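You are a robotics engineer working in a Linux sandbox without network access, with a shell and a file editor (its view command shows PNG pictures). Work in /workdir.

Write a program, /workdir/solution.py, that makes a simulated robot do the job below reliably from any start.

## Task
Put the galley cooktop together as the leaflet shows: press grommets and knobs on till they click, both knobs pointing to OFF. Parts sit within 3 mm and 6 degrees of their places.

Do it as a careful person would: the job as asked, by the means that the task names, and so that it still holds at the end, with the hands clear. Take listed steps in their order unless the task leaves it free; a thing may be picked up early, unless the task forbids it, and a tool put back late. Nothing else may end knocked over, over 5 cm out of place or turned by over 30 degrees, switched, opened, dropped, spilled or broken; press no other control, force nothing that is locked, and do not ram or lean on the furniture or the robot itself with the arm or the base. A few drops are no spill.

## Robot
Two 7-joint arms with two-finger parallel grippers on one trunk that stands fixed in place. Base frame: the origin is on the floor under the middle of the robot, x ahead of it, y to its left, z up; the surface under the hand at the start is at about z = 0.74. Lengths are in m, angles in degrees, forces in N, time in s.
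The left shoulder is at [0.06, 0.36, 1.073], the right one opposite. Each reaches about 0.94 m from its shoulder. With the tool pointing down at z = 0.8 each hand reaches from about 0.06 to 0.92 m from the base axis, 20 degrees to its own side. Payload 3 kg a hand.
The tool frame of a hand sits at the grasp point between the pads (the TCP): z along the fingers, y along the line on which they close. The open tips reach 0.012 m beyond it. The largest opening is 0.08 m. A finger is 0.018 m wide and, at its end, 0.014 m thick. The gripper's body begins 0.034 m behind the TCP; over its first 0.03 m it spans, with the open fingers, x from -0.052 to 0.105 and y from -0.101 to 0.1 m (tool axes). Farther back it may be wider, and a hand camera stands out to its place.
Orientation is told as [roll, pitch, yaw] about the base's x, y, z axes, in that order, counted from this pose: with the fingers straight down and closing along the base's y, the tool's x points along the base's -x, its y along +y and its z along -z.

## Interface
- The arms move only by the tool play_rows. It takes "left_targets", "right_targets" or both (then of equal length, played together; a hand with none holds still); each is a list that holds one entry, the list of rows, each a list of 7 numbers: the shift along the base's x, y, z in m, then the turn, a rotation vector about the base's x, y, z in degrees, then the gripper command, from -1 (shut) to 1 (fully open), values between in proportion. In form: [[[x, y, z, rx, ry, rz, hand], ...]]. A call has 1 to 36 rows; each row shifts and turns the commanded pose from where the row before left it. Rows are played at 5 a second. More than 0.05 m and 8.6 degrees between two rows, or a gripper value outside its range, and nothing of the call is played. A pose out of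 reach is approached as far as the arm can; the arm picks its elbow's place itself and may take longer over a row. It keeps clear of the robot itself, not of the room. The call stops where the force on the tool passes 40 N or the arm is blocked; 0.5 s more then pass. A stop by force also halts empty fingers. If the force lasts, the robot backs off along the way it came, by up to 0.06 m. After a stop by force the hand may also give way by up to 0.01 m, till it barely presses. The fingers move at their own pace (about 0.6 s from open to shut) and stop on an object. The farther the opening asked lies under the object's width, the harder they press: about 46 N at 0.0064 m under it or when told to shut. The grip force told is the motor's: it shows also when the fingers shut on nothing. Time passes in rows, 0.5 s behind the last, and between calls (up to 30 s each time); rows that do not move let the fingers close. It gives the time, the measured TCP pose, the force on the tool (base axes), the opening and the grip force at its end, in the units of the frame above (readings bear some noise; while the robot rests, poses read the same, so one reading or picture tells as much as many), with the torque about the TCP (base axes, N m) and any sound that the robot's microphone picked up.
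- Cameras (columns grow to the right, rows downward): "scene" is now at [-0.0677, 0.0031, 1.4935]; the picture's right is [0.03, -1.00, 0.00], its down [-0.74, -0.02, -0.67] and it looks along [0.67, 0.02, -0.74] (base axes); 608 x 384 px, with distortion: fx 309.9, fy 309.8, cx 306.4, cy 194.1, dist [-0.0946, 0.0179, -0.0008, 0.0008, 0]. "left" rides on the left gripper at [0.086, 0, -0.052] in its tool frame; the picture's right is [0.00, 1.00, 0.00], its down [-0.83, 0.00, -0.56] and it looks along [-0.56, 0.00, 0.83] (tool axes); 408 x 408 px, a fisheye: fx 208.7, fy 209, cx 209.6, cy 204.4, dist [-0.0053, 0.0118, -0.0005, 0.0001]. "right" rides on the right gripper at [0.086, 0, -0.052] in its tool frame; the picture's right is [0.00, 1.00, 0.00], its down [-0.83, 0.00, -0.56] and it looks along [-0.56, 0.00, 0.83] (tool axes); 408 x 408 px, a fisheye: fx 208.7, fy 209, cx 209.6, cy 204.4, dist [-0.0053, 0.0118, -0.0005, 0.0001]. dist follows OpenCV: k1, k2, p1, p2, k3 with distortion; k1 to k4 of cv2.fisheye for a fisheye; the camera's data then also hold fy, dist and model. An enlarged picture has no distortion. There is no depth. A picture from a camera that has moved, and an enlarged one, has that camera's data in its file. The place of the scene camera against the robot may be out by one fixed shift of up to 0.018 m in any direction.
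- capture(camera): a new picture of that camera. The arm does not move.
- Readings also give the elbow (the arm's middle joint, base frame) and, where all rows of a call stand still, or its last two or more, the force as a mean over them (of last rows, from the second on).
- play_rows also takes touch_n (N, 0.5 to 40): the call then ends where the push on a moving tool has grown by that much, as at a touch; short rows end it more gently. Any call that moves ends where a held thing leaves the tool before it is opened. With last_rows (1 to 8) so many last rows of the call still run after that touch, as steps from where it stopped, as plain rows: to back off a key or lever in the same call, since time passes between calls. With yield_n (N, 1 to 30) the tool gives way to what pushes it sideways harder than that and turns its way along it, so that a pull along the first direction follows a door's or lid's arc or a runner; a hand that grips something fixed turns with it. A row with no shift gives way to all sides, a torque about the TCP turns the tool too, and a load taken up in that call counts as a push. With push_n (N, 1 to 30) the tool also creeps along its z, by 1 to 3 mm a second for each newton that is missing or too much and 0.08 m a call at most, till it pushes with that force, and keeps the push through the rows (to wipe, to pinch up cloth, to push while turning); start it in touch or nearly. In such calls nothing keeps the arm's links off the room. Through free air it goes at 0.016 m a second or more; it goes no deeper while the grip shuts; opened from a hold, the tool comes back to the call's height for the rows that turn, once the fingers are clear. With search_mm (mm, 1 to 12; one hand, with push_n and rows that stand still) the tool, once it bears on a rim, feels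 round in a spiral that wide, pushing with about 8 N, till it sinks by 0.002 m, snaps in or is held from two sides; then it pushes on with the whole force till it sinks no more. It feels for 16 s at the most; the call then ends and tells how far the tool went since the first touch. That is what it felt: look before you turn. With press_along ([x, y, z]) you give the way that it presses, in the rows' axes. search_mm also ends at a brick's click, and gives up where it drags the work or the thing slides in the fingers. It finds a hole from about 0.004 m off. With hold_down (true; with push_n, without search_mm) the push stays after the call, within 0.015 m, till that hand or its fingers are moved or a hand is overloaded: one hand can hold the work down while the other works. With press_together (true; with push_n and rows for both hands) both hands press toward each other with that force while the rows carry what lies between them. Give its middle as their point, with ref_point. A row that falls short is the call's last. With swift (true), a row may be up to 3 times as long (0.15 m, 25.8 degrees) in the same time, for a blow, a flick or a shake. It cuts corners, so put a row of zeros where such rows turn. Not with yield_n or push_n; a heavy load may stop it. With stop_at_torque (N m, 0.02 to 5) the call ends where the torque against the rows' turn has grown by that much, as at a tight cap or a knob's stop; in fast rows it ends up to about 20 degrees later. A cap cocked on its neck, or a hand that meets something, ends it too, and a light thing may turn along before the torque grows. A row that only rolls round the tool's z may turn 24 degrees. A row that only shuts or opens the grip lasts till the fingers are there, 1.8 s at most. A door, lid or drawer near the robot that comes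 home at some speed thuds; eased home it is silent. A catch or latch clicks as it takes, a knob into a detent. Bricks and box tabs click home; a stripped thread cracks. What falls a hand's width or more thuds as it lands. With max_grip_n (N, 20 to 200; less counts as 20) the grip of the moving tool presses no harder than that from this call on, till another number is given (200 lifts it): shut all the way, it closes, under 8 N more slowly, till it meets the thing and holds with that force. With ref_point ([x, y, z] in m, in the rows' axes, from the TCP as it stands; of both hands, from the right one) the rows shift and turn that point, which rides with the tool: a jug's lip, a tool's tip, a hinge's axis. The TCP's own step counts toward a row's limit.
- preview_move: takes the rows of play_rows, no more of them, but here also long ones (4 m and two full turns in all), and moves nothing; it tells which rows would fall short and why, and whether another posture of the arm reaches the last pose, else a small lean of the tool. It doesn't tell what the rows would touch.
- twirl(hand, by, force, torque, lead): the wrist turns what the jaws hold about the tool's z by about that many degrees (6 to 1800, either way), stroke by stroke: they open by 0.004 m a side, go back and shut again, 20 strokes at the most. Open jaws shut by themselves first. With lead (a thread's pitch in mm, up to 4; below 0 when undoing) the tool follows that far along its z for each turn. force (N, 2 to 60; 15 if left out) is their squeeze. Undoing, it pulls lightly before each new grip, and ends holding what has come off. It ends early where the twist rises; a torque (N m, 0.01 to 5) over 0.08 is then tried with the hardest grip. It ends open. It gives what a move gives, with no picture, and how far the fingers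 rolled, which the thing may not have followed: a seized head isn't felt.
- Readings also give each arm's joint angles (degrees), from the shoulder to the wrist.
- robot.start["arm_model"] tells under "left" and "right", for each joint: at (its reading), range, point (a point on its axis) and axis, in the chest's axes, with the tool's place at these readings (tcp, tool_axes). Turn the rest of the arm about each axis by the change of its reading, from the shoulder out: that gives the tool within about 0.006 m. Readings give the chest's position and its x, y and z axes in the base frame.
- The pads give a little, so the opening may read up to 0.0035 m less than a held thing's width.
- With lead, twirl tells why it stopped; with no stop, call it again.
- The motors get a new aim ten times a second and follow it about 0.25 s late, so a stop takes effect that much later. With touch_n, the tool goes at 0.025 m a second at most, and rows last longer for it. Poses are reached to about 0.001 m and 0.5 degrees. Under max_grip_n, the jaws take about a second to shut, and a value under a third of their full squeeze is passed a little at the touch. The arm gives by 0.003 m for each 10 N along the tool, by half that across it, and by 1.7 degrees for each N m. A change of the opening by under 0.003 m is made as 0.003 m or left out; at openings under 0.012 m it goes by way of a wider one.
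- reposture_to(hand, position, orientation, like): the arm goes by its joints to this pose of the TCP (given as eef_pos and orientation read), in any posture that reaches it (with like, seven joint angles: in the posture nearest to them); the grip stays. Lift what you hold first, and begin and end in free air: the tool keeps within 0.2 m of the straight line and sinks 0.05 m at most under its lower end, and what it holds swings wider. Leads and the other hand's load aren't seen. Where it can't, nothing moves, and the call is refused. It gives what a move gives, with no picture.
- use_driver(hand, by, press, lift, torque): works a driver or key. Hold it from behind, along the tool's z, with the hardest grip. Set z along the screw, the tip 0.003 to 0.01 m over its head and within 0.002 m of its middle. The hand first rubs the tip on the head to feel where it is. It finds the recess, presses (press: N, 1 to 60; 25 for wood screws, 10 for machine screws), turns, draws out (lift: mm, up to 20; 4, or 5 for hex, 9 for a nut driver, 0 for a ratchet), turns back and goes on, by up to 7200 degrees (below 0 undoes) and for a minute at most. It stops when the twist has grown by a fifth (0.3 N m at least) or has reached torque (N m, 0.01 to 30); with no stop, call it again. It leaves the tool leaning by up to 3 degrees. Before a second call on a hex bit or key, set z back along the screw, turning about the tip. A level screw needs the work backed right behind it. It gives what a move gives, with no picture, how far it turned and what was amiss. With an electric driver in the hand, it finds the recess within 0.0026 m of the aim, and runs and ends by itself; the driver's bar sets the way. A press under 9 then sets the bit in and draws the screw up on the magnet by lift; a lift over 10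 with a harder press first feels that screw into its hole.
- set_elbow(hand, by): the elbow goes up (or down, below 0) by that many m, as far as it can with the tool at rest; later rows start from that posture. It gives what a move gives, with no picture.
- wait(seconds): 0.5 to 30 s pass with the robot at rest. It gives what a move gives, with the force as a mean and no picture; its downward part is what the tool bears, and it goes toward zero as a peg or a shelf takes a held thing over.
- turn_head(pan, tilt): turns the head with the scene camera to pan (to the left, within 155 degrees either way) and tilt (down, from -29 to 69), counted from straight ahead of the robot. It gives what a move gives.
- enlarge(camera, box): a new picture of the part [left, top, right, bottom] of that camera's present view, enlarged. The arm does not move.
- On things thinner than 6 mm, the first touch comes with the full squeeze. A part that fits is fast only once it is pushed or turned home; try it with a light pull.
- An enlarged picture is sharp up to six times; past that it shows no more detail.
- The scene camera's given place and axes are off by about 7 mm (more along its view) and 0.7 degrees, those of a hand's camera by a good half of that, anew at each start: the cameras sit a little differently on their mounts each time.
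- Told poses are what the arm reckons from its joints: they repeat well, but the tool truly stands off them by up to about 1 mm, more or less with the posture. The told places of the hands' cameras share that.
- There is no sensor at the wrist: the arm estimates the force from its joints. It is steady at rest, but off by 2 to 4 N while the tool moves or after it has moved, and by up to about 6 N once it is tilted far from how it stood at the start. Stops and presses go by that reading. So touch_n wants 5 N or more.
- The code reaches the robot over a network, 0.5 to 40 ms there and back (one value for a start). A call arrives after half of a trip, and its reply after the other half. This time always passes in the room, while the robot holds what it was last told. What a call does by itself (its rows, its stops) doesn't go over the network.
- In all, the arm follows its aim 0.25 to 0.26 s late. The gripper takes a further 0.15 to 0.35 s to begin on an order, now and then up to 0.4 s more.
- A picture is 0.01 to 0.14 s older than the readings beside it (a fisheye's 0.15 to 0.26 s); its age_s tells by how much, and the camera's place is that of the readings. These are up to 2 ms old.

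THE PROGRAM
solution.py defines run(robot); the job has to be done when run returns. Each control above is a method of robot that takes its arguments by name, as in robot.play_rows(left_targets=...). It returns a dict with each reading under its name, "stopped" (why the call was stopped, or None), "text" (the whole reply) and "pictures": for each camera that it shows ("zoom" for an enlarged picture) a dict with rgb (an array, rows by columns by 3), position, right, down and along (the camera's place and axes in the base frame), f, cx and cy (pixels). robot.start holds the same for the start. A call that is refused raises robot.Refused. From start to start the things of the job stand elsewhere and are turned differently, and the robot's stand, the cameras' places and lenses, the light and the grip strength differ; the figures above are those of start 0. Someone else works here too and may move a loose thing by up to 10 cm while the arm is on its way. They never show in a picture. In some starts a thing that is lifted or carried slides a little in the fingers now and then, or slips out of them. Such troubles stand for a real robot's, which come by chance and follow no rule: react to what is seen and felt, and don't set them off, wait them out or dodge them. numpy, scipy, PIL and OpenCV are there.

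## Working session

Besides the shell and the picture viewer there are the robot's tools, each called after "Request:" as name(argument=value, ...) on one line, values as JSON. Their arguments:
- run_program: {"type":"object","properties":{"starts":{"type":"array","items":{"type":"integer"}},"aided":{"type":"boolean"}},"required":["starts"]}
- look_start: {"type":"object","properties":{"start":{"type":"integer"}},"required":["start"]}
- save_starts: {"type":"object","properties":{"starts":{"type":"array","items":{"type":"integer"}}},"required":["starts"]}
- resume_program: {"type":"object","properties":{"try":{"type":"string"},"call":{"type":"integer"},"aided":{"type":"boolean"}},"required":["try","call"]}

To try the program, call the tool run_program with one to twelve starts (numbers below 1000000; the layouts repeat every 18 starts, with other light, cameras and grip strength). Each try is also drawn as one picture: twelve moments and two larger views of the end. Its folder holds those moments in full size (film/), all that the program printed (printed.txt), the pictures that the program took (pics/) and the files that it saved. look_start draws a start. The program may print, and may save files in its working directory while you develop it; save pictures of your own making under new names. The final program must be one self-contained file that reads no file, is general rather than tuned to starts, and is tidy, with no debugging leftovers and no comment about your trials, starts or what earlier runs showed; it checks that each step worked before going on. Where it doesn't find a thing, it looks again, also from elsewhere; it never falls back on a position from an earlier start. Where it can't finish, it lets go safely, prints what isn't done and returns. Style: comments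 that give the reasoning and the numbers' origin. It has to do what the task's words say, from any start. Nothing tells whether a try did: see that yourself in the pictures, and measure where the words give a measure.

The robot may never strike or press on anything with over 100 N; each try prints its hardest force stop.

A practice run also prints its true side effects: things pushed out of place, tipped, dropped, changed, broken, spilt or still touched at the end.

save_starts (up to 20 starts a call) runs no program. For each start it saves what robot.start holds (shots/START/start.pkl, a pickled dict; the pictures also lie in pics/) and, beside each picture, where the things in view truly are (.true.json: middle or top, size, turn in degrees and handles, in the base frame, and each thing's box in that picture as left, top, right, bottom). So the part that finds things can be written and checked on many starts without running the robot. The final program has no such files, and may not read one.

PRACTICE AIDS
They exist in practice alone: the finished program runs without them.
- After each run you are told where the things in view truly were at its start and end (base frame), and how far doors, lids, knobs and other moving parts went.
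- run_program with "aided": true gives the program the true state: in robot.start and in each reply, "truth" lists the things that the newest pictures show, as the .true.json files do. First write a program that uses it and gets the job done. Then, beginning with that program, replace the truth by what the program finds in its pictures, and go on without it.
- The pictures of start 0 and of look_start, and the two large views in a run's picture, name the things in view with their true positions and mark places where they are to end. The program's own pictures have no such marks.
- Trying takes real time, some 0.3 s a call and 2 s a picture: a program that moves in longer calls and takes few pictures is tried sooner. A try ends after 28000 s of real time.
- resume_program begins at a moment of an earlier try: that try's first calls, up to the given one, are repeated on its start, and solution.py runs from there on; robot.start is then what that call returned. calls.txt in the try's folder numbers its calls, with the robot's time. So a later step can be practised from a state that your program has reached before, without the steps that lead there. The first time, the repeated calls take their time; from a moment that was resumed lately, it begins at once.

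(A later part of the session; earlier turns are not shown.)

Request:
run_program(starts=[100,101,102,103,104,105,106,107,108,109,110,111], aided=false)

```text
start 100: the program ran to its end; ended at 443 s after 372 calls; force stops 1, the hardest at 40 N; side effects: none; picture: runs/019_start100/film.png
truly, at the start (base frame, m): pan support middle [0.433, 0.384, 0.772], turned 179.0 degrees; pan support middle [0.588, 0.47, 0.772], turned -82.0 degrees; large burner crown middle [0.682, -0.159, 0.759], turned -2.0 degrees; large burner disc middle [0.61, -0.195, 0.756], turned -90.0 degrees; small burner crown middle [0.534, -0.132, 0.759], turned 12.0 degrees; small burner disc middle [0.525, -0.195, 0.756], turned -90.0 degrees; knob bezel middle [0.455, -0.105, 0.753], turned -90.0 degrees; knob bezel middle [0.447, -0.202, 0.753], turned 92.0 degrees; rubber grommet middle [0.508, -0.066, 0.758], turned -57.0 degrees; rubber grommet middle [0.393, -0.287, 0.758], turned 80.0 degrees; rubber grommet middle [0.494, -0.314, 0.748], turned -178.0 degrees; rubber grommet middle [0.582, -0.316, 0.748], turned 1.0 degrees; cooktop knob middle [0.385, -0.105, 0.762], turned -40.0 degrees; cooktop knob middle [0.366, -0.194, 0.762], turned -60.0 degrees; cooktop body middle [0.51, 0.13, 0.783], turned -90.0 degrees; cooktop kit board middle [0.52, 0.13, 0.75], turned -90.0 degrees
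truly, at the end (base frame, m): pan support middle [0.542, 0.212, 0.821], turned -90.0 degrees; pan support middle [0.543, 0.048, 0.821], turned 180.0 degrees; large burner crown middle [0.543, 0.212, 0.809], turned 28.0 degrees; large burner disc middle [0.543, 0.212, 0.821], turned -30.0 degrees; small burner crown middle [0.543, 0.048, 0.809], turned 12.0 degrees; small burner disc middle [0.543, 0.048, 0.821], turned -76.0 degrees; knob bezel middle [0.425, 0.07, 0.801], turned -75.0 degrees; knob bezel middle [0.425, 0.19, 0.801], turned 139.0 degrees; rubber grommet middle [0.485, 0.106, 0.798], turned -57.0 degrees; rubber grommet middle [0.6, 0.154, 0.798], turned 172.0 degrees; rubber grommet middle [0.6, -0.01, 0.798], turned 118.0 degrees; rubber grommet middle [0.485, 0.27, 0.798], turned -156.0 degrees; cooktop knob middle [0.424, 0.07, 0.819], turned -91.0 degrees; cooktop knob middle [0.424, 0.19, 0.819], turned -90.0 degrees
Looking round again: the pan support slipped out of the left hand.
The cooktop is put together.

start 101: the program ran to its end; ended at 508 s after 386 calls; force stops 1, the hardest at 44 N; side effects: none; picture: runs/019_start101/film.png
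truly, at the start (base frame, m): pan support middle [0.309, 0.377, 0.772], turned -66.0 degrees; pan support middle [0.569, 0.424, 0.772], turned -47.0 degrees; large burner crown middle [0.581, -0.02, 0.759], turned 176.0 degrees; large burner disc middle [0.501, -0.182, 0.756], turned -119.0 degrees; small burner crown middle [0.425, -0.155, 0.759], turned -90.0 degrees; small burner disc middle [0.425, -0.245, 0.756], turned -90.0 degrees; knob bezel middle [0.425, -0.352, 0.752], turned 142.0 degrees; knob bezel middle [0.355, -0.24, 0.753], turned -90.0 degrees; rubber grommet middle [0.278, -0.339, 0.758], turned 8.0 degrees; rubber grommet middle [0.339, -0.371, 0.748], turned -169.0 degrees; rubber grommet middle [0.234, -0.288, 0.748], turned -97.0 degrees; rubber grommet middle [0.57, -0.174, 0.758], turned -104.0 degrees; cooktop knob middle [0.243, -0.204, 0.758], turned -72.0 degrees; cooktop knob middle [0.344, -0.138, 0.762], turned 86.0 degrees; cooktop body middle [0.41, 0.08, 0.783], turned -90.0 degrees; cooktop kit board middle [0.42, 0.08, 0.75], turned -90.0 degrees
truly, at the end (base frame, m): pan support middle [0.443, 0.162, 0.821], turned -90.0 degrees; pan support middle [0.442, -0.002, 0.821], turned -90.0 degrees; large burner crown middle [0.443, 0.162, 0.809], turned -68.0 degrees; large burner disc middle [0.443, 0.162, 0.821], turned -81.0 degrees; small burner crown middle [0.442, -0.002, 0.809], turned -75.0 degrees; small burner disc middle [0.442, -0.002, 0.821], turned -74.0 degrees; knob bezel middle [0.324, 0.141, 0.801], turned -55.0 degrees; knob bezel middle [0.325, 0.02, 0.801], turned -75.0 degrees; rubber grommet middle [0.5, -0.059, 0.798], turned -91.0 degrees; rubber grommet middle [0.385, 0.22, 0.798], turned -29.0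 degrees; rubber grommet middle [0.5, 0.105, 0.798], turned -75.0 degrees; rubber grommet middle [0.385, 0.056, 0.798], turned -88.0 degrees; cooktop knob middle [0.324, 0.02, 0.819], turned -90.0 degrees; cooktop knob middle [0.324, 0.14, 0.819], turned -90.0 degrees
Looking round again: the right arm was held up on its way.
The cooktop is put together.

start 102: the program ran to its end; ended at 477 s after 374 calls; force stops 0; side effects: none; picture: runs/019_start102/film.png
truly, at the start (base frame, m): pan support middle [0.589, 0.359, 0.772], turned -91.0 degrees; pan support middle [0.756, 0.327, 0.772], turned 20.0 degrees; large burner crown middle [0.785, -0.253, 0.759], turned 92.0 degrees; large burner disc middle [0.846, -0.342, 0.753], turned 155.0 degrees; small burner crown middle [0.689, -0.209, 0.759], turned 147.0 degrees; small burner disc middle [0.675, -0.295, 0.756], turned -90.0 degrees; knob bezel middle [0.602, -0.224, 0.753], turned -73.0 degrees; knob bezel middle [0.605, -0.29, 0.753], turned -90.0 degrees; rubber grommet middle [0.505, -0.41, 0.749], turned 17.0 degrees; rubber grommet middle [0.633, -0.41, 0.749], turned 45.0 degrees; rubber grommet middle [0.706, -0.397, 0.758], turned -156.0 degrees; rubber grommet middle [0.831, -0.172, 0.758], turned 119.0 degrees; cooktop knob middle [0.494, -0.15, 0.758], turned 95.0 degrees; cooktop knob middle [0.535, -0.29, 0.762], turned -125.0 degrees; cooktop body middle [0.66, 0.03, 0.783], turned -90.0 degrees; cooktop kit board middle [0.67, 0.03, 0.75], turned -90.0 degrees
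truly, at the end (base frame, m): pan support middle [0.693, -0.052, 0.821], turned -90.0 degrees; pan support middle [0.692, 0.112, 0.821], turned 0.0 degrees; large burner crown middle [0.692, 0.112, 0.809], turned 140.0 degrees; large burner disc middle [0.692, 0.111, 0.821], turned -174.0 degrees; small burner crown middle [0.693, -0.052, 0.809], turned 117.0 degrees; small burner disc middle [0.693, -0.051, 0.821], turned -106.0 degrees; knob bezel middle [0.575, 0.09, 0.801], turned -73.0 degrees; knob bezel middle [0.575, -0.03, 0.801], turned -90.0 degrees; rubber grommet middle [0.635, 0.17, 0.798], turned 165.0 degrees; rubber grommet middle [0.635, 0.006, 0.798], turned 109.0 degrees; rubber grommet middle [0.75, -0.109, 0.798], turned -178.0 degrees; rubber grommet middle [0.75, 0.055, 0.798], turned 131.0 degrees; cooktop knob middle [0.574, 0.09, 0.819], turned -90.0 degrees; cooktop knob middle [0.574, -0.03, 0.819], turned -90.0 degrees
Looking round again: the small burner disc isn't where it was seen.
The cooktop is put together.

start 103: the program ran to its end; ended at 394 s after 346 calls; force stops 1, the hardest at 40 N; side effects: none; picture: runs/019_start103/film.png
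truly, at the start (base frame, m): pan support middle [0.461, 0.378, 0.772], turned -123.0 degrees; pan support middle [0.668, 0.301, 0.772], turned 177.0 degrees; large burner crown middle [0.701, -0.41, 0.756], turned 38.0 degrees; large burner disc middle [0.696, -0.266, 0.756], turned 23.0 degrees; small burner crown middle [0.576, -0.176, 0.759], turned -179.0 degrees; small burner disc middle [0.575, -0.295, 0.756], turned -90.0 degrees; knob bezel middle [0.505, -0.205, 0.753], turned -90.0 degrees; knob bezel middle [0.47, -0.279, 0.753], turned 139.0 degrees; rubber grommet middle [0.545, -0.399, 0.758], turned 82.0 degrees; rubber grommet middle [0.466, -0.334, 0.758], turned -5.0 degrees; rubber grommet middle [0.591, -0.365, 0.759], turned -90.0 degrees; rubber grommet middle [0.727, -0.334, 0.758], turned -167.0 degrees; cooktop knob middle [0.41, -0.371, 0.762], turned 9.0 degrees; cooktop knob middle [0.398, -0.265, 0.76], turned 159.0 degrees; cooktop body middle [0.56, 0.03, 0.783], turned -90.0 degrees; cooktop kit board middle [0.57, 0.03, 0.75], turned -90.0 degrees
truly, at the end (base frame, m): pan support middle [0.592, 0.112, 0.821], turned -90.0 degrees; pan support middle [0.593, -0.052, 0.821], turned 90.0 degrees; large burner crown middle [0.592, 0.112, 0.809], turned -169.0 degrees; large burner disc middle [0.593, 0.112, 0.821], turned -8.0 degrees; small burner crown middle [0.593, -0.052, 0.809], turned 135.0 degrees; small burner disc middle [0.593, -0.052, 0.821], turned -76.0 degrees; knob bezel middle [0.474, -0.03, 0.801], turned -74.0 degrees; knob bezel middle [0.475, 0.09, 0.801], turned -176.0 degrees; rubber grommet middle [0.535, 0.17, 0.798], turned 89.0 degrees; rubber grommet middle [0.65, -0.109, 0.798], turned -31.0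 degrees; rubber grommet middle [0.65, 0.055, 0.798], turned -44.0 degrees; rubber grommet middle [0.535, 0.006, 0.798], turned -136.0 degrees; cooktop knob middle [0.474, -0.03, 0.819], turned -90.0 degrees; cooktop knob middle [0.474, 0.09, 0.819], turned -90.0 degrees
Looking round again: the large burner disc isn't where it was seen.
The cooktop is put together.

start 104: the program ran to its end; ended at 443 s after 355 calls; force stops 0; side effects: none; picture: runs/019_start104/film.png
truly, at the start (base frame, m): pan support middle [0.466, 0.409, 0.772], turned -28.0 degrees; pan support middle [0.659, 0.505, 0.768], turned -128.0 degrees; large burner crown middle [0.632, -0.092, 0.759], turned -14.0 degrees; large burner disc middle [0.692, -0.215, 0.754], turned -129.0 degrees; small burner crown middle [0.523, -0.082, 0.759], turned 3.0 degrees; small burner disc middle [0.525, -0.195, 0.756], turned -90.0 degrees; knob bezel middle [0.455, -0.105, 0.753], turned -90.0 degrees; knob bezel middle [0.455, -0.17, 0.753], turned -143.0 degrees; rubber grommet middle [0.385, -0.319, 0.748], turned 171.0 degrees; rubber grommet middle [0.577, -0.24, 0.758], turned 9.0 degrees; rubber grommet middle [0.551, -0.294, 0.758], turned 48.0 degrees; rubber grommet middle [0.682, -0.028, 0.758], turned 79.0 degrees; cooktop knob middle [0.344, 0.084, 0.759], turned -16.0 degrees; cooktop knob middle [0.372, -0.232, 0.762], turned 92.0 degrees; cooktop body middle [0.51, 0.13, 0.783], turned -90.0 degrees; cooktop kit board middle [0.52, 0.13, 0.75], turned -90.0 degrees
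truly, at the end (base frame, m): pan support middle [0.543, 0.048, 0.821], turned -90.0 degrees; pan support middle [0.542, 0.212, 0.821], turned 180.0 degrees; large burner crown middle [0.543, 0.212, 0.809], turned -29.0 degrees; large burner disc middle [0.542, 0.211, 0.821], turned -102.0 degrees; small burner crown middle [0.543, 0.048, 0.809], turned -27.0 degrees; small burner disc middle [0.543, 0.048, 0.821], turned -75.0 degrees; knob bezel middle [0.425, 0.07, 0.801], turned -76.0 degrees; knob bezel middle [0.425, 0.19, 0.801], turned -107.0 degrees; rubber grommet middle [0.6, -0.009, 0.798], turned 30.0 degrees; rubber grommet middle [0.6, 0.155, 0.798], turned 46.0 degrees; rubber grommet middle [0.485, 0.106, 0.798], turned 32.0 degrees; rubber grommet middle [0.485, 0.27, 0.798], turned 6.0 degrees; cooktop knob middle [0.424, 0.07, 0.819], turned -90.0 degrees; cooktop knob middle [0.424, 0.19, 0.819], turned -90.0 degrees
Looking round again: the large burner disc isn't where it was seen.
The cooktop is put together.

start 105: the program ran to its end; ended at 349 s after 327 calls; force stops 0; side effects: none; picture: runs/019_start105/film.png
truly, at the start (base frame, m): pan support middle [0.502, 0.372, 0.772], turned -141.0 degrees; pan support middle [0.704, 0.343, 0.768], turned 16.0 degrees; large burner crown middle [0.703, -0.205, 0.759], turned 111.0 degrees; large burner disc middle [0.751, -0.293, 0.752], turned -16.0 degrees; small burner crown middle [0.422, -0.272, 0.759], turned 21.0 degrees; small burner disc middle [0.575, -0.295, 0.756], turned -90.0 degrees; knob bezel middle [0.505, -0.205, 0.753], turned -90.0 degrees; knob bezel middle [0.505, -0.29, 0.753], turned -90.0 degrees; rubber grommet middle [0.551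, -0.397, 0.758], turned 10.0 degrees; rubber grommet middle [0.512, -0.341, 0.758], turned 127.0 degrees; rubber grommet middle [0.612, -0.217, 0.758], turned 80.0 degrees; rubber grommet middle [0.631, -0.289, 0.758], turned -56.0 degrees; cooktop knob middle [0.412, -0.19, 0.762], turned -123.0 degrees; cooktop knob middle [0.416, -0.394, 0.762], turned -124.0 degrees; cooktop body middle [0.56, 0.03, 0.783], turned -90.0 degrees; cooktop kit board middle [0.57, 0.03, 0.75], turned -90.0 degrees
truly, at the end (base frame, m): pan support middle [0.593, 0.112, 0.821], turned -90.0 degrees; pan support middle [0.592, -0.051, 0.821], turned -90.0 degrees; large burner crown middle [0.593, 0.113, 0.809], turned 96.0 degrees; large burner disc middle [0.593, 0.113, 0.821], turned 46.0 degrees; small burner crown middle [0.593, -0.052, 0.809], turned 36.0 degrees; small burner disc middle [0.593, -0.052, 0.821], turned -76.0 degrees; knob bezel middle [0.474, -0.03, 0.801], turned -75.0 degrees; knob bezel middle [0.474, 0.09, 0.801], turned -60.0 degrees; rubber grommet middle [0.65, -0.109, 0.798], turned -34.0 degrees; rubber grommet middle [0.65, 0.055, 0.798], turned 104.0 degrees; rubber grommet middle [0.535, 0.006, 0.798], turned 65.0 degrees; rubber grommet middle [0.535, 0.17, 0.798], turned -11.0 degrees; cooktop knob middle [0.474, 0.09, 0.819], turned -89.0 degrees; cooktop knob middle [0.474, -0.03, 0.819], turned -90.0 degrees
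The cooktop is put together.

start 106: the program ran to its end; ended at 381 s after 336 calls; force stops 0; side effects: none; picture: runs/019_start106/film.png
truly, at the start (base frame, m): pan support middle [0.381, 0.356, 0.772], turned 74.0 degrees; pan support middle [0.577, 0.383, 0.772], turned -31.0 degrees; large burner crown middle [0.617, -0.206, 0.759], turned -114.0 degrees; large burner disc middle [0.56, -0.295, 0.756], turned -90.0 degrees; small burner crown middle [0.468, -0.224, 0.759], turned 5.0 degrees; small burner disc middle [0.475, -0.295, 0.756], turned -90.0 degrees; knob bezel middle [0.405, -0.205, 0.753], turned -90.0 degrees; knob bezel middle [0.405, -0.29, 0.753], turned -90.0 degrees; rubber grommet middle [0.348, -0.2, 0.758], turned 22.0 degrees; rubber grommet middle [0.299, -0.048, 0.749], turned -52.0 degrees; rubber grommet middle [0.491, -0.365, 0.759], turned -90.0 degrees; rubber grommet middle [0.601, -0.346, 0.758], turned 175.0 degrees; cooktop knob middle [0.325, -0.244, 0.762], turned -104.0 degrees; cooktop knob middle [0.308, -0.353, 0.762], turned 172.0 degrees; galley cooktop leaflet middle [0.799, 0.058, 0.873], turned -86.0 degrees; cooktop body middle [0.46, 0.03, 0.783], turned -90.0 degrees
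truly, at the end (base frame, m): pan support middle [0.492, 0.113, 0.821], turned 90.0 degrees; pan support middle [0.493, -0.052, 0.821], turned -90.0 degrees; large burner crown middle [0.493, 0.112, 0.809], turned -40.0 degrees; large burner disc middle [0.492, 0.112, 0.821], turned -45.0 degrees; small burner crown middle [0.492, -0.052, 0.809], turned 5.0 degrees; small burner disc middle [0.493, -0.051, 0.821], turned 61.0 degrees; knob bezel middle [0.374, -0.03, 0.801], turned -90.0 degrees; knob bezel middle [0.374, 0.09, 0.801], turned -45.0 degrees; rubber grommet middle [0.435, 0.006, 0.798], turned 1.0 degrees; rubber grommet middle [0.55, -0.109, 0.798], turned -61.0 degrees; rubber grommet middle [0.435, 0.17, 0.798], turned -118.0 degrees; cooktop knob middle [0.374, 0.09, 0.819], turned -90.0 degrees; cooktop knob middle [0.374, -0.03, 0.819], turned -90.0 degrees
The cooktop is put together.

start 107: the program ran to its end; ended at 450 s after 386 calls; force stops 0; side effects: none; picture: runs/019_start107/film.png
truly, at the start (base frame, m): pan support middle [0.344, 0.428, 0.772], turned -177.0 degrees; pan support middle [0.535, 0.404, 0.772], turned 122.0 degrees; large burner crown middle [0.597, -0.212, 0.754], turned 158.0 degrees; large burner disc middle [0.584, -0.075, 0.756], turned 2.0 degrees; small burner crown middle [0.425, -0.155, 0.759], turned -90.0 degrees; small burner disc middle [0.425, -0.245, 0.756], turned -90.0 degrees; knob bezel middle [0.356, -0.354, 0.752], turned -3.0 degrees; knob bezel middle [0.25, -0.353, 0.75], turned 25.0 degrees; rubber grommet middle [0.305, -0.315, 0.759], turned -90.0 degrees; rubber grommet middle [0.365, -0.202, 0.758], turned -91.0 degrees; rubber grommet middle [0.449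, -0.369, 0.748], turned 155.0 degrees; rubber grommet middle [0.562, -0.338, 0.758], turned -8.0 degrees; cooktop knob middle [0.244, 0.096, 0.758], turned -88.0 degrees; cooktop knob middle [0.274, -0.25, 0.762], turned -116.0 degrees; cooktop body middle [0.41, 0.08, 0.783], turned -90.0 degrees; cooktop kit board middle [0.42, 0.08, 0.75], turned -90.0 degrees
truly, at the end (base frame, m): pan support middle [0.443, -0.002, 0.821], turned 0.0 degrees; pan support middle [0.442, 0.162, 0.821], turned 90.0 degrees; large burner crown middle [0.443, 0.162, 0.809], turned -125.0 degrees; large burner disc middle [0.443, 0.162, 0.821], turned -72.0 degrees; small burner crown middle [0.443, -0.002, 0.809], turned -106.0 degrees; small burner disc middle [0.444, -0.002, 0.821], turned -61.0 degrees; knob bezel middle [0.324, 0.14, 0.801], turned 162.0 degrees; knob bezel middle [0.324, 0.02, 0.801], turned -124.0 degrees; rubber grommet middle [0.5, -0.059, 0.798], turned -71.0 degrees; rubber grommet middle [0.385, 0.219, 0.798], turned 149.0 degrees; rubber grommet middle [0.385, 0.055, 0.798], turned 60.0 degrees; cooktop knob middle [0.324, 0.14, 0.819], turned -91.0 degrees; cooktop knob middle [0.324, 0.02, 0.819], turned -90.0 degrees
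The cooktop is put together.

start 108: the program ran to its end; ended at 394 s after 330 calls; force stops 0; side effects: none; picture: runs/019_start108/film.png
truly, at the start (base frame, m): pan support middle [0.537, 0.349, 0.772], turned -70.0 degrees; pan support middle [0.718, 0.248, 0.772], turned 27.0 degrees; large burner crown middle [0.799, -0.411, 0.754], turned 103.0 degrees; large burner disc middle [0.795, -0.292, 0.753], turned -147.0 degrees; small burner crown middle [0.443, -0.431, 0.754], turned 89.0 degrees; small burner disc middle [0.625, -0.345, 0.756], turned -90.0 degrees; knob bezel middle [0.675, -0.24, 0.753], turned -26.0 degrees; knob bezel middle [0.555, -0.34, 0.753], turned -90.0 degrees; rubber grommet middle [0.549, -0.465, 0.748], turned -172.0 degrees; rubber grommet middle [0.535, -0.224, 0.758], turned -152.0 degrees; rubber grommet middle [0.672, -0.38, 0.758], turned 161.0 degrees; rubber grommet middle [0.722, -0.449, 0.758], turned 83.0 degrees; cooktop knob middle [0.61, -0.262, 0.762], turned -15.0 degrees; cooktop knob middle [0.469, -0.267, 0.762], turned 141.0 degrees; cooktop body middle [0.61, -0.02, 0.783], turned -90.0 degrees; cooktop kit board middle [0.62, -0.02, 0.75], turned -90.0 degrees
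truly, at the end (base frame, m): pan support middle [0.642, -0.102, 0.821], turned 180.0 degrees; pan support middle [0.643, 0.062, 0.821], turned 0.0 degrees; large burner crown middle [0.643, 0.062, 0.809], turned 87.0 degrees; large burner disc middle [0.643, 0.062, 0.821], turned -179.0 degrees; small burner crown middle [0.642, -0.102, 0.809], turned -174.0 degrees; small burner disc middle [0.642, -0.102, 0.821], turned -60.0 degrees; knob bezel middle [0.525, 0.04, 0.801], turned -57.0 degrees; knob bezel middle [0.525, -0.08, 0.801], turned -75.0 degrees; rubber grommet middle [0.7, -0.159, 0.798], turned 58.0 degrees; rubber grommet middle [0.585, 0.12, 0.798], turned 143.0 degrees; rubber grommet middle [0.585, -0.044, 0.798], turned 156.0 degrees; cooktop knob middle [0.524, -0.08, 0.819], turned -90.0 degrees; cooktop knob middle [0.524, 0.04, 0.819], turned -90.0 degrees
The cooktop is put together.

start 109: the program ran to its end; ended at 586 s after 398 calls; force stops 2, the hardest at 43 N; side effects: none; picture: runs/019_start109/film.png
truly, at the start (base frame, m): pan support middle [0.334, 0.491, 0.772], turned -94.0 degrees; pan support middle [0.553, 0.446, 0.772], turned 112.0 degrees; large burner crown middle [0.601, -0.137, 0.75], turned -148.0 degrees; large burner disc middle [0.492, -0.119, 0.756], turned 4.0 degrees; small burner crown middle [0.418, -0.123, 0.759], turned -75.0 degrees; small burner disc middle [0.425, -0.195, 0.756], turned -90.0 degrees; knob bezel middle [0.248, 0.045, 0.751], turned -91.0 degrees; knob bezel middle [0.355, -0.19, 0.753], turned -90.0 degrees; rubber grommet middle [0.257, -0.293, 0.758], turned -8.0 degrees; rubber grommet middle [0.322, -0.07, 0.758], turned 159.0 degrees;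 rubber grommet middle [0.44, -0.308, 0.748], turned 89.0 degrees; rubber grommet middle [0.574, -0.229, 0.758], turned -121.0 degrees; cooktop knob middle [0.272, -0.118, 0.762], turned -160.0 degrees; cooktop knob middle [0.247, -0.238, 0.759], turned 125.0 degrees; galley cooktop leaflet middle [0.763, 0.137, 0.873], turned -88.0 degrees; cooktop body middle [0.41, 0.13, 0.783], turned -90.0 degrees
truly, at the end (base frame, m): pan support middle [0.443, 0.212, 0.821], turned -90.0 degrees; pan support middle [0.442, 0.048, 0.821], turned 0.0 degrees; large burner crown middle [0.442, 0.212, 0.809], turned -103.0 degrees; large burner disc middle [0.443, 0.212, 0.821], turned 20.0 degrees; small burner crown middle [0.442, 0.048, 0.809], turned -74.0 degrees; small burner disc middle [0.443, 0.048, 0.821], turned -74.0 degrees; knob bezel middle [0.323, 0.07, 0.801], turned 13.0 degrees; knob bezel middle [0.324, 0.191, 0.801], turned -45.0 degrees; rubber grommet middle [0.385, 0.27, 0.798], turned -48.0 degrees; rubber grommet middle [0.499, -0.01, 0.798], turned -19.0 degrees; rubber grommet middle [0.384, 0.106, 0.798], turned -77.0 degrees; cooktop knob middle [0.324, 0.19, 0.819], turned -91.0 degrees; cooktop knob middle [0.324, 0.07, 0.819], turned -88.0 degrees
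The cooktop is put together.

start 110: the program ran to its end; ended at 367 s after 330 calls; force stops 2, the hardest at 40 N; side effects: none; picture: runs/019_start110/film.png
truly, at the start (base frame, m): pan support middle [0.398, 0.46, 0.772], turned -21.0 degrees; pan support middle [0.588, 0.436, 0.772], turned 118.0 degrees; large burner crown middle [0.631, -0.278, 0.759], turned -139.0 degrees; large burner disc middle [0.631, -0.164, 0.756], turned 113.0 degrees; small burner crown middle [0.52, -0.112, 0.759], turned 25.0 degrees; small burner disc middle [0.475, -0.195, 0.756], turned -90.0 degrees; knob bezel middle [0.427, -0.101, 0.753], turned -76.0 degrees; knob bezel middle [0.405, -0.19, 0.753], turned -90.0 degrees; rubber grommet middle [0.322, -0.269, 0.758], turned 134.0 degrees; rubber grommet middle [0.402, -0.298, 0.758], turned -77.0 degrees; rubber grommet middle [0.46, -0.299, 0.758], turned 123.0 degrees; rubber grommet middle [0.53, -0.208, 0.758], turned 114.0 degrees; cooktop knob middle [0.293, 0.012, 0.758], turned -174.0 degrees; cooktop knob middle [0.296, -0.125, 0.759], turned -165.0 degrees; cooktop body middle [0.46, 0.13, 0.783], turned -90.0 degrees; galley cooktop leaflet middle [0.811, 0.092, 0.873], turned -83.0 degrees
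truly, at the end (base frame, m): pan support middle [0.493, 0.212, 0.821], turned 90.0 degrees; pan support middle [0.492, 0.048, 0.821], turned 0.0 degrees; large burner crown middle [0.493, 0.212, 0.809], turned -95.0 degrees; large burner disc middle [0.493, 0.212, 0.821], turned 143.0 degrees; small burner crown middle [0.493, 0.048, 0.809], turned 25.0 degrees; small burner disc middle [0.493, 0.048, 0.821], turned -75.0 degrees; knob bezel middle [0.374, 0.19, 0.801], turned -31.0 degrees; knob bezel middle [0.374, 0.07, 0.801], turned -75.0 degrees; rubber grommet middle [0.55, -0.01, 0.798], turned -45.0 degrees; rubber grommet middle [0.435, 0.269, 0.798], turned 165.0 degrees; rubber grommet middle [0.435, 0.105, 0.798], turned 135.0 degrees; cooktop knob middle [0.374, 0.19, 0.819], turned -90.0 degrees; cooktop knob middle [0.374, 0.07, 0.819], turned -90.0 degrees
The cooktop is put together.

start 111: the program ran to its end; ended at 482 s after 405 calls; force stops 0; side effects: none; picture: runs/019_start111/film.png
truly, at the start (base frame, m): pan support middle [0.376, 0.409, 0.768], turned 30.0 degrees; pan support middle [0.554, 0.402, 0.772], turned 88.0 degrees; large burner crown middle [0.593, -0.284, 0.759], turned 135.0 degrees; large burner disc middle [0.644, -0.379, 0.753], turned -120.0 degrees; small burner crown middle [0.512, -0.2, 0.759], turned -124.0 degrees; small burner disc middle [0.475, -0.295, 0.756], turned -90.0 degrees; knob bezel middle [0.405, -0.205, 0.753], turned -90.0 degrees; knob bezel middle [0.405, -0.29, 0.753], turned -90.0 degrees; rubber grommet middle [0.333, -0.389, 0.758], turned -91.0 degrees; rubber grommet middle [0.409, -0.419, 0.748], turned -28.0 degrees; rubber grommet middle [0.422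, -0.334, 0.757], turned 170.0 degrees; rubber grommet middle [0.657, -0.283, 0.749], turned -168.0 degrees; cooktop knob middle [0.296, 0.102, 0.759], turned 111.0 degrees; cooktop knob middle [0.335, -0.29, 0.762], turned -125.0 degrees; cooktop body middle [0.46, 0.03, 0.783], turned -90.0 degrees; cooktop kit board middle [0.47, 0.03, 0.75], turned -90.0 degrees
truly, at the end (base frame, m): pan support middle [0.492, -0.052, 0.821], turned 0.0 degrees; pan support middle [0.493, 0.112, 0.821], turned 0.0 degrees; large burner crown middle [0.493, 0.112, 0.809], turned 180.0 degrees; large burner disc middle [0.492, 0.112, 0.821], turned -49.0 degrees; small burner crown middle [0.493, -0.052, 0.809], turned -138.0 degrees; small burner disc middle [0.493, -0.052, 0.821], turned -60.0 degrees; knob bezel middle [0.374, -0.03, 0.801], turned -90.0 degrees; knob bezel middle [0.374, 0.09, 0.801], turned -46.0 degrees; rubber grommet middle [0.435, 0.006, 0.798], turned -85.0 degrees; rubber grommet middle [0.435, 0.17, 0.798], turned 179.0 degrees; rubber grommet middle [0.55, -0.109, 0.798], turned -46.0 degrees; rubber grommet middle [0.55, 0.055, 0.798], turned -126.0 degrees; cooktop knob middle [0.374, 0.09, 0.819], turned -90.0 degrees; cooktop knob middle [0.374, -0.03, 0.819], turned -90.0 degrees
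Looking round again: the small burner crown slipped out of the right hand.
The cooktop is put together.
```

View /workdir/runs/019_start101/film.png

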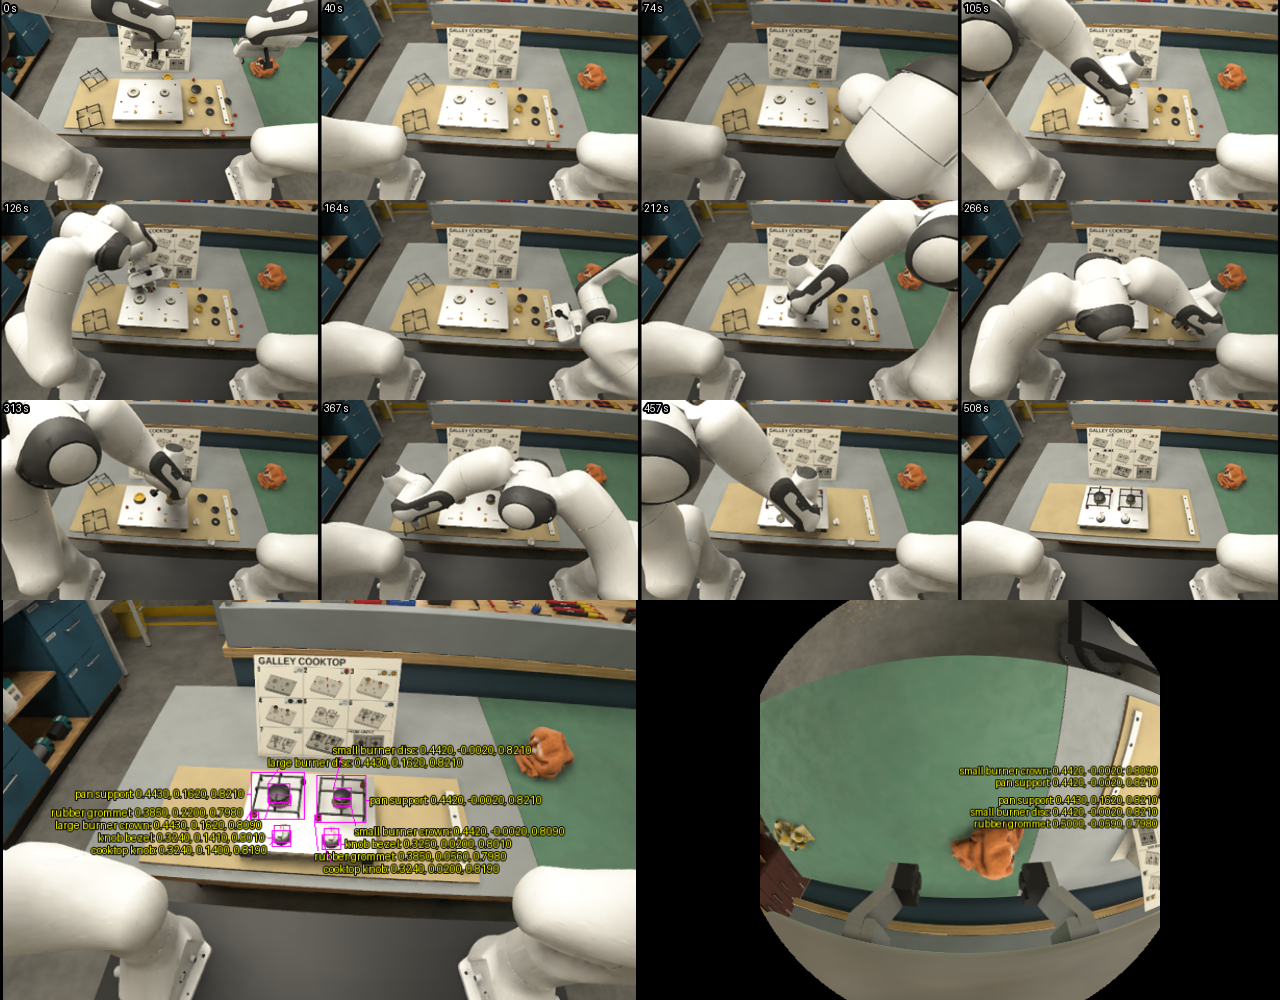

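```bash
cd /workdir/runs && ls 019_start101 019_start101/film && head -5 019_start101/calls.txt && for r in 100 101 103 109 110; do echo == $r; grep -n -i "stop" 019_start$r/calls.txt | cut -c1-260 | grep -v -i "touch" ; done
```

```text
019_start101:
calls.txt
film
film.png
pics
printed.txt
solution.py

019_start101/film:
00_0s.png
01_40s.png
02_74s.png
03_105s.png
04_126s.png
05_164s.png
06_212s.png
07_266s.png
08_313s.png
09_367s.png
10_457s.png
11_508s.png
1 0.0 s preview_move
2 4.6 s play_rows
3 4.6 s preview_move
4 6.9 s play_rows
5 8.0 s turn_head
== 100
== 101
== 103
== 109
== 110
```

```bash
cd /workdir/runs/019_start101 && cat printed.txt; awk '{printf "%s:%s:%s  ", $1,$2,$4} NR%8==0{print ""}' calls.txt | sed 's/play_rows/P/g; s/preview_move/v/g; s/enlarge/E/g'; ls pics | head -300 | grep png | tr '\n' ' '
```

```text
Looking round again: the right arm was held up on its way.
The cooktop is put together.
1:0.0:v  2:4.6:P  3:4.6:v  4:6.9:P  5:8.0:turn_head  6:8.0:capture  7:8.0:E  8:8.6:E  
9:9.6:E  10:9.8:E  11:9.8:E  12:9.9:E  13:9.9:E  14:9.9:E  15:10.0:E  16:40.0:v  
17:44.0:P  18:44.0:E  19:44.0:E  20:44.4:v  21:48.2:P  22:48.2:v  23:53.0:P  24:53.0:E  
25:53.0:E  26:60.6:v  27:60.6:v  28:60.7:v  29:67.2:P  30:67.3:E  31:74.3:v  32:74.3:v  
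33:75.3:P  34:77.0:P  35:78.8:P  36:78.9:v  37:83.0:P  38:84.3:P  39:85.5:P  40:86.6:P  
41:86.6:E  42:87.7:v  43:93.7:P  44:97.5:reposture_to  45:97.5:v  46:97.5:v  47:97.6:v  48:105.3:P  
49:106.8:P  50:106.8:E  51:107.2:v  52:107.2:v  53:108.1:P  54:109.8:P  55:111.9:P  56:111.9:v  
57:119.8:P  58:122.1:P  59:122.1:E  60:122.3:E  61:123.3:P  62:124.8:P  63:126.2:P  64:127.3:P  
65:127.3:E  66:127.6:v  67:132.1:P  68:132.2:v  69:138.1:P  70:140.0:P  71:142.5:P  72:144.5:P  
73:145.6:P  74:145.8:v  75:145.8:v  76:145.8:v  77:149.9:P  78:150.0:E  79:150.2:v  80:150.2:v  
81:151.2:P  82:152.7:P  83:154.5:P  84:154.6:v  85:155.3:P  86:156.4:P  87:156.5:v  88:163.6:P  
89:164.9:P  90:166.1:P  91:167.2:P  92:167.2:E  93:167.4:v  94:171.6:P  95:173.6:reposture_to  96:173.6:E  
97:173.9:E  98:174.1:E  99:174.1:E  100:174.2:E  101:174.2:E  102:174.2:E  103:174.3:E  104:199.2:v  
105:199.2:v  106:199.3:v  107:203.8:P  108:203.8:E  109:204.2:v  110:204.3:v  111:205.2:P  112:206.9:P  
113:208.0:P  114:208.9:P  115:209.0:v  116:212.4:P  117:212.4:E  118:212.6:E  119:213.6:P  120:215.1:P  
121:216.5:P  122:217.6:P  123:217.6:E  124:217.8:v  125:219.2:P  126:220.9:P  127:223.5:P  128:224.6:P  
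129:224.9:v  130:225.1:v  131:230.9:P  132:230.9:v  133:230.9:v  134:231.0:v  135:238.7:P  136:240.0:P  
137:240.0:E  138:240.3:v  139:240.3:v  140:241.2:P  141:243.0:P  142:244.5:P  143:244.6:v  144:248.3:P  
145:248.3:E  146:248.5:E  147:249.6:P  148:251.2:P  149:252.1:P  150:253.2:P  151:253.2:E  152:253.5:v  
153:254.8:P  154:256.5:P  155:259.1:P  156:260.2:P  157:260.4:v  158:260.5:v  159:260.5:v  160:263.0:P  
161:263.1:E  162:263.3:v  163:263.4:v  164:264.3:P  165:265.8:P  166:267.1:P  167:267.2:v  168:271.1:P  
169:271.1:E  170:271.3:E  171:273.1:P  172:274.6:P  173:275.8:P  174:276.9:P  175:276.9:E  176:277.2:v  
177:278.3:P  178:280.0:P  179:282.5:P  180:283.6:P  181:283.9:v  182:283.9:v  183:283.9:v  184:289.1:P  
185:289.1:E  186:289.3:v  187:289.3:v  188:290.2:P  189:291.8:P  190:293.1:P  191:293.1:v  192:297.7:P  
193:297.7:E  194:297.9:E  195:298.9:P  196:300.6:P  197:301.9:P  198:303.1:P  199:303.1:E  200:304.2:v  
201:304.2:v  202:304.2:v  203:307.0:P  204:307.0:E  205:307.3:v  206:307.3:v  207:308.2:P  208:309.8:P  
209:311.1:P  210:311.1:v  211:313.3:P  212:313.3:E  213:313.4:E  214:314.5:P  215:316.2:P  216:317.3:P  
217:318.5:P  218:318.5:E  219:318.9:v  220:318.9:v  221:318.9:v  222:321.1:P  223:321.1:E  224:321.4:v  
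225:321.4:v  226:322.3:P  227:323.8:P  228:325.7:P  229:325.7:v  230:328.8:P  231:328.9:E  232:329.0:E  
233:330.1:P  234:331.6:P  235:332.7:P  236:333.8:P  237:333.9:E  238:334.3:v  239:334.3:v  240:334.4:v  
241:337.7:P  242:337.7:E  243:338.0:v  244:338.0:v  245:339.0:P  246:340.7:P  247:342.5:P  248:342.6:v  
249:345.1:P  250:345.1:E  251:345.3:E  252:346.4:P  253:348.0:P  254:349.3:P  255:350.4:P  256:350.4:E  
257:350.7:v  258:355.5:P  259:355.6:v  260:355.6:v  261:355.6:v  262:363.4:P  263:364.3:P  264:364.3:E  
265:366.7:v  266:366.7:v  267:367.6:P  268:369.2:P  269:370.3:P  270:370.4:v  271:372.9:P  272:372.9:E  
273:373.0:E  274:374.2:P  275:375.5:P  276:376.8:P  277:377.9:P  278:378.0:E  279:380.7:v  280:387.2:P  
281:387.2:v  282:387.2:v  283:387.3:v  284:390.1:P  285:390.2:E  286:390.3:v  287:390.3:v  288:391.3:P  
289:393.0:P  290:394.3:P  291:394.4:v  292:398.1:P  293:398.1:E  294:398.2:E  295:399.4:P  296:401.0:P  
297:402.1:P  298:403.2:P  299:403.3:E  300:406.0:v  301:410.7:P  302:410.7:v  303:410.7:v  304:410.8:v  
305:415.6:P  306:415.7:E  307:415.9:v  308:415.9:v  309:416.8:P  310:418.6:P  311:420.4:P  312:420.5:v  
313:427.6:P  314:427.6:E  315:427.8:E  316:428.9:P  317:430.2:P  318:431.6:P  319:432.7:P  320:432.7:E  
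321:433.0:v  322:439.3:P  323:439.3:v  324:439.4:v  325:439.4:v  326:447.1:P  327:447.9:P  328:447.9:E  
329:448.9:v  330:448.9:v  331:449.8:P  332:451.6:P  333:453.4:P  334:453.5:v  335:456.6:P  336:456.6:E  
337:456.8:E  338:457.9:P  339:459.7:P  340:460.8:P  341:461.9:P  342:461.9:E  343:462.1:v  344:462.2:v  
345:462.2:v  346:465.7:P  347:465.8:E  348:465.9:v  349:465.9:v  350:466.9:P  351:468.6:P  352:469.9:P  
353:470.0:v  354:472.5:P  355:472.5:E  356:473.1:E  357:474.3:P  358:476.0:P  359:477.1:P  360:478.2:P  
361:478.2:E  362:478.4:v  363:479.6:P  364:481.2:P  365:483.7:P  366:484.9:P  367:484.9:v  368:484.9:v  
369:485.0:v  370:486.9:P  371:486.9:E  372:487.1:v  373:487.1:v  374:488.0:P  375:489.8:P  376:491.1:P  
377:491.2:v  378:497.9:P  379:497.9:E  380:498.1:E  381:499.3:P  382:500.9:P  383:502.2:P  384:503.4:P  
385:503.4:v  386:507.5:P  000_left.png 000_right.png 000_scene.png 007_scene.png 008_zoom.png 009_zoom.png 010_zoom.png 011_zoom.png 012_zoom.png 013_zoom.png 014_zoom.png 015_zoom.png 016_zoom.png 020_zoom.png 021_zoom.png 027_zoom.png 028_zoom.png 035_zoom.png 048_zoom.png 059_zoom.png 070_zoom.png 071_zoom.png 077_zoom.png 092_zoom.png 108_zoom.png 113_zoom.png 114_zoom.png 115_zoom.png 116_zoom.png 117_zoom.png 118_zoom.png 119_zoom.png 120_zoom.png 126_zoom.png 136_zoom.png 137_zoom.png 142_zoom.png 158_zoom.png 166_zoom.png 167_zoom.png 173_zoom.png 183_zoom.png 192_zoom.png 193_zoom.png 198_zoom.png 209_zoom.png 218_zoom.png 219_zoom.png 224_zoom.png 229_zoom.png 237_zoom.png 238_zoom.png 244_zoom.png 249_zoom.png 257_zoom.png 258_zoom.png 264_zoom.png 269_zoom.png 277_zoom.png 278_zoom.png 284_zoom.png 292_zoom.png 301_zoom.png 302_zoom.png 307_zoom.png 315_zoom.png 323_zoom.png 324_zoom.png 329_zoom.png 337_zoom.png 345_zoom.png 346_zoom.png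 352_zoom.png 360_zoom.png 369_zoom.png 370_zoom.png 375_zoom.png 380_zoom.png 388_zoom.png 389_zoom.png 394_zoom.png 405_zoom.png 413_zoom.png 414_zoom.png 
```

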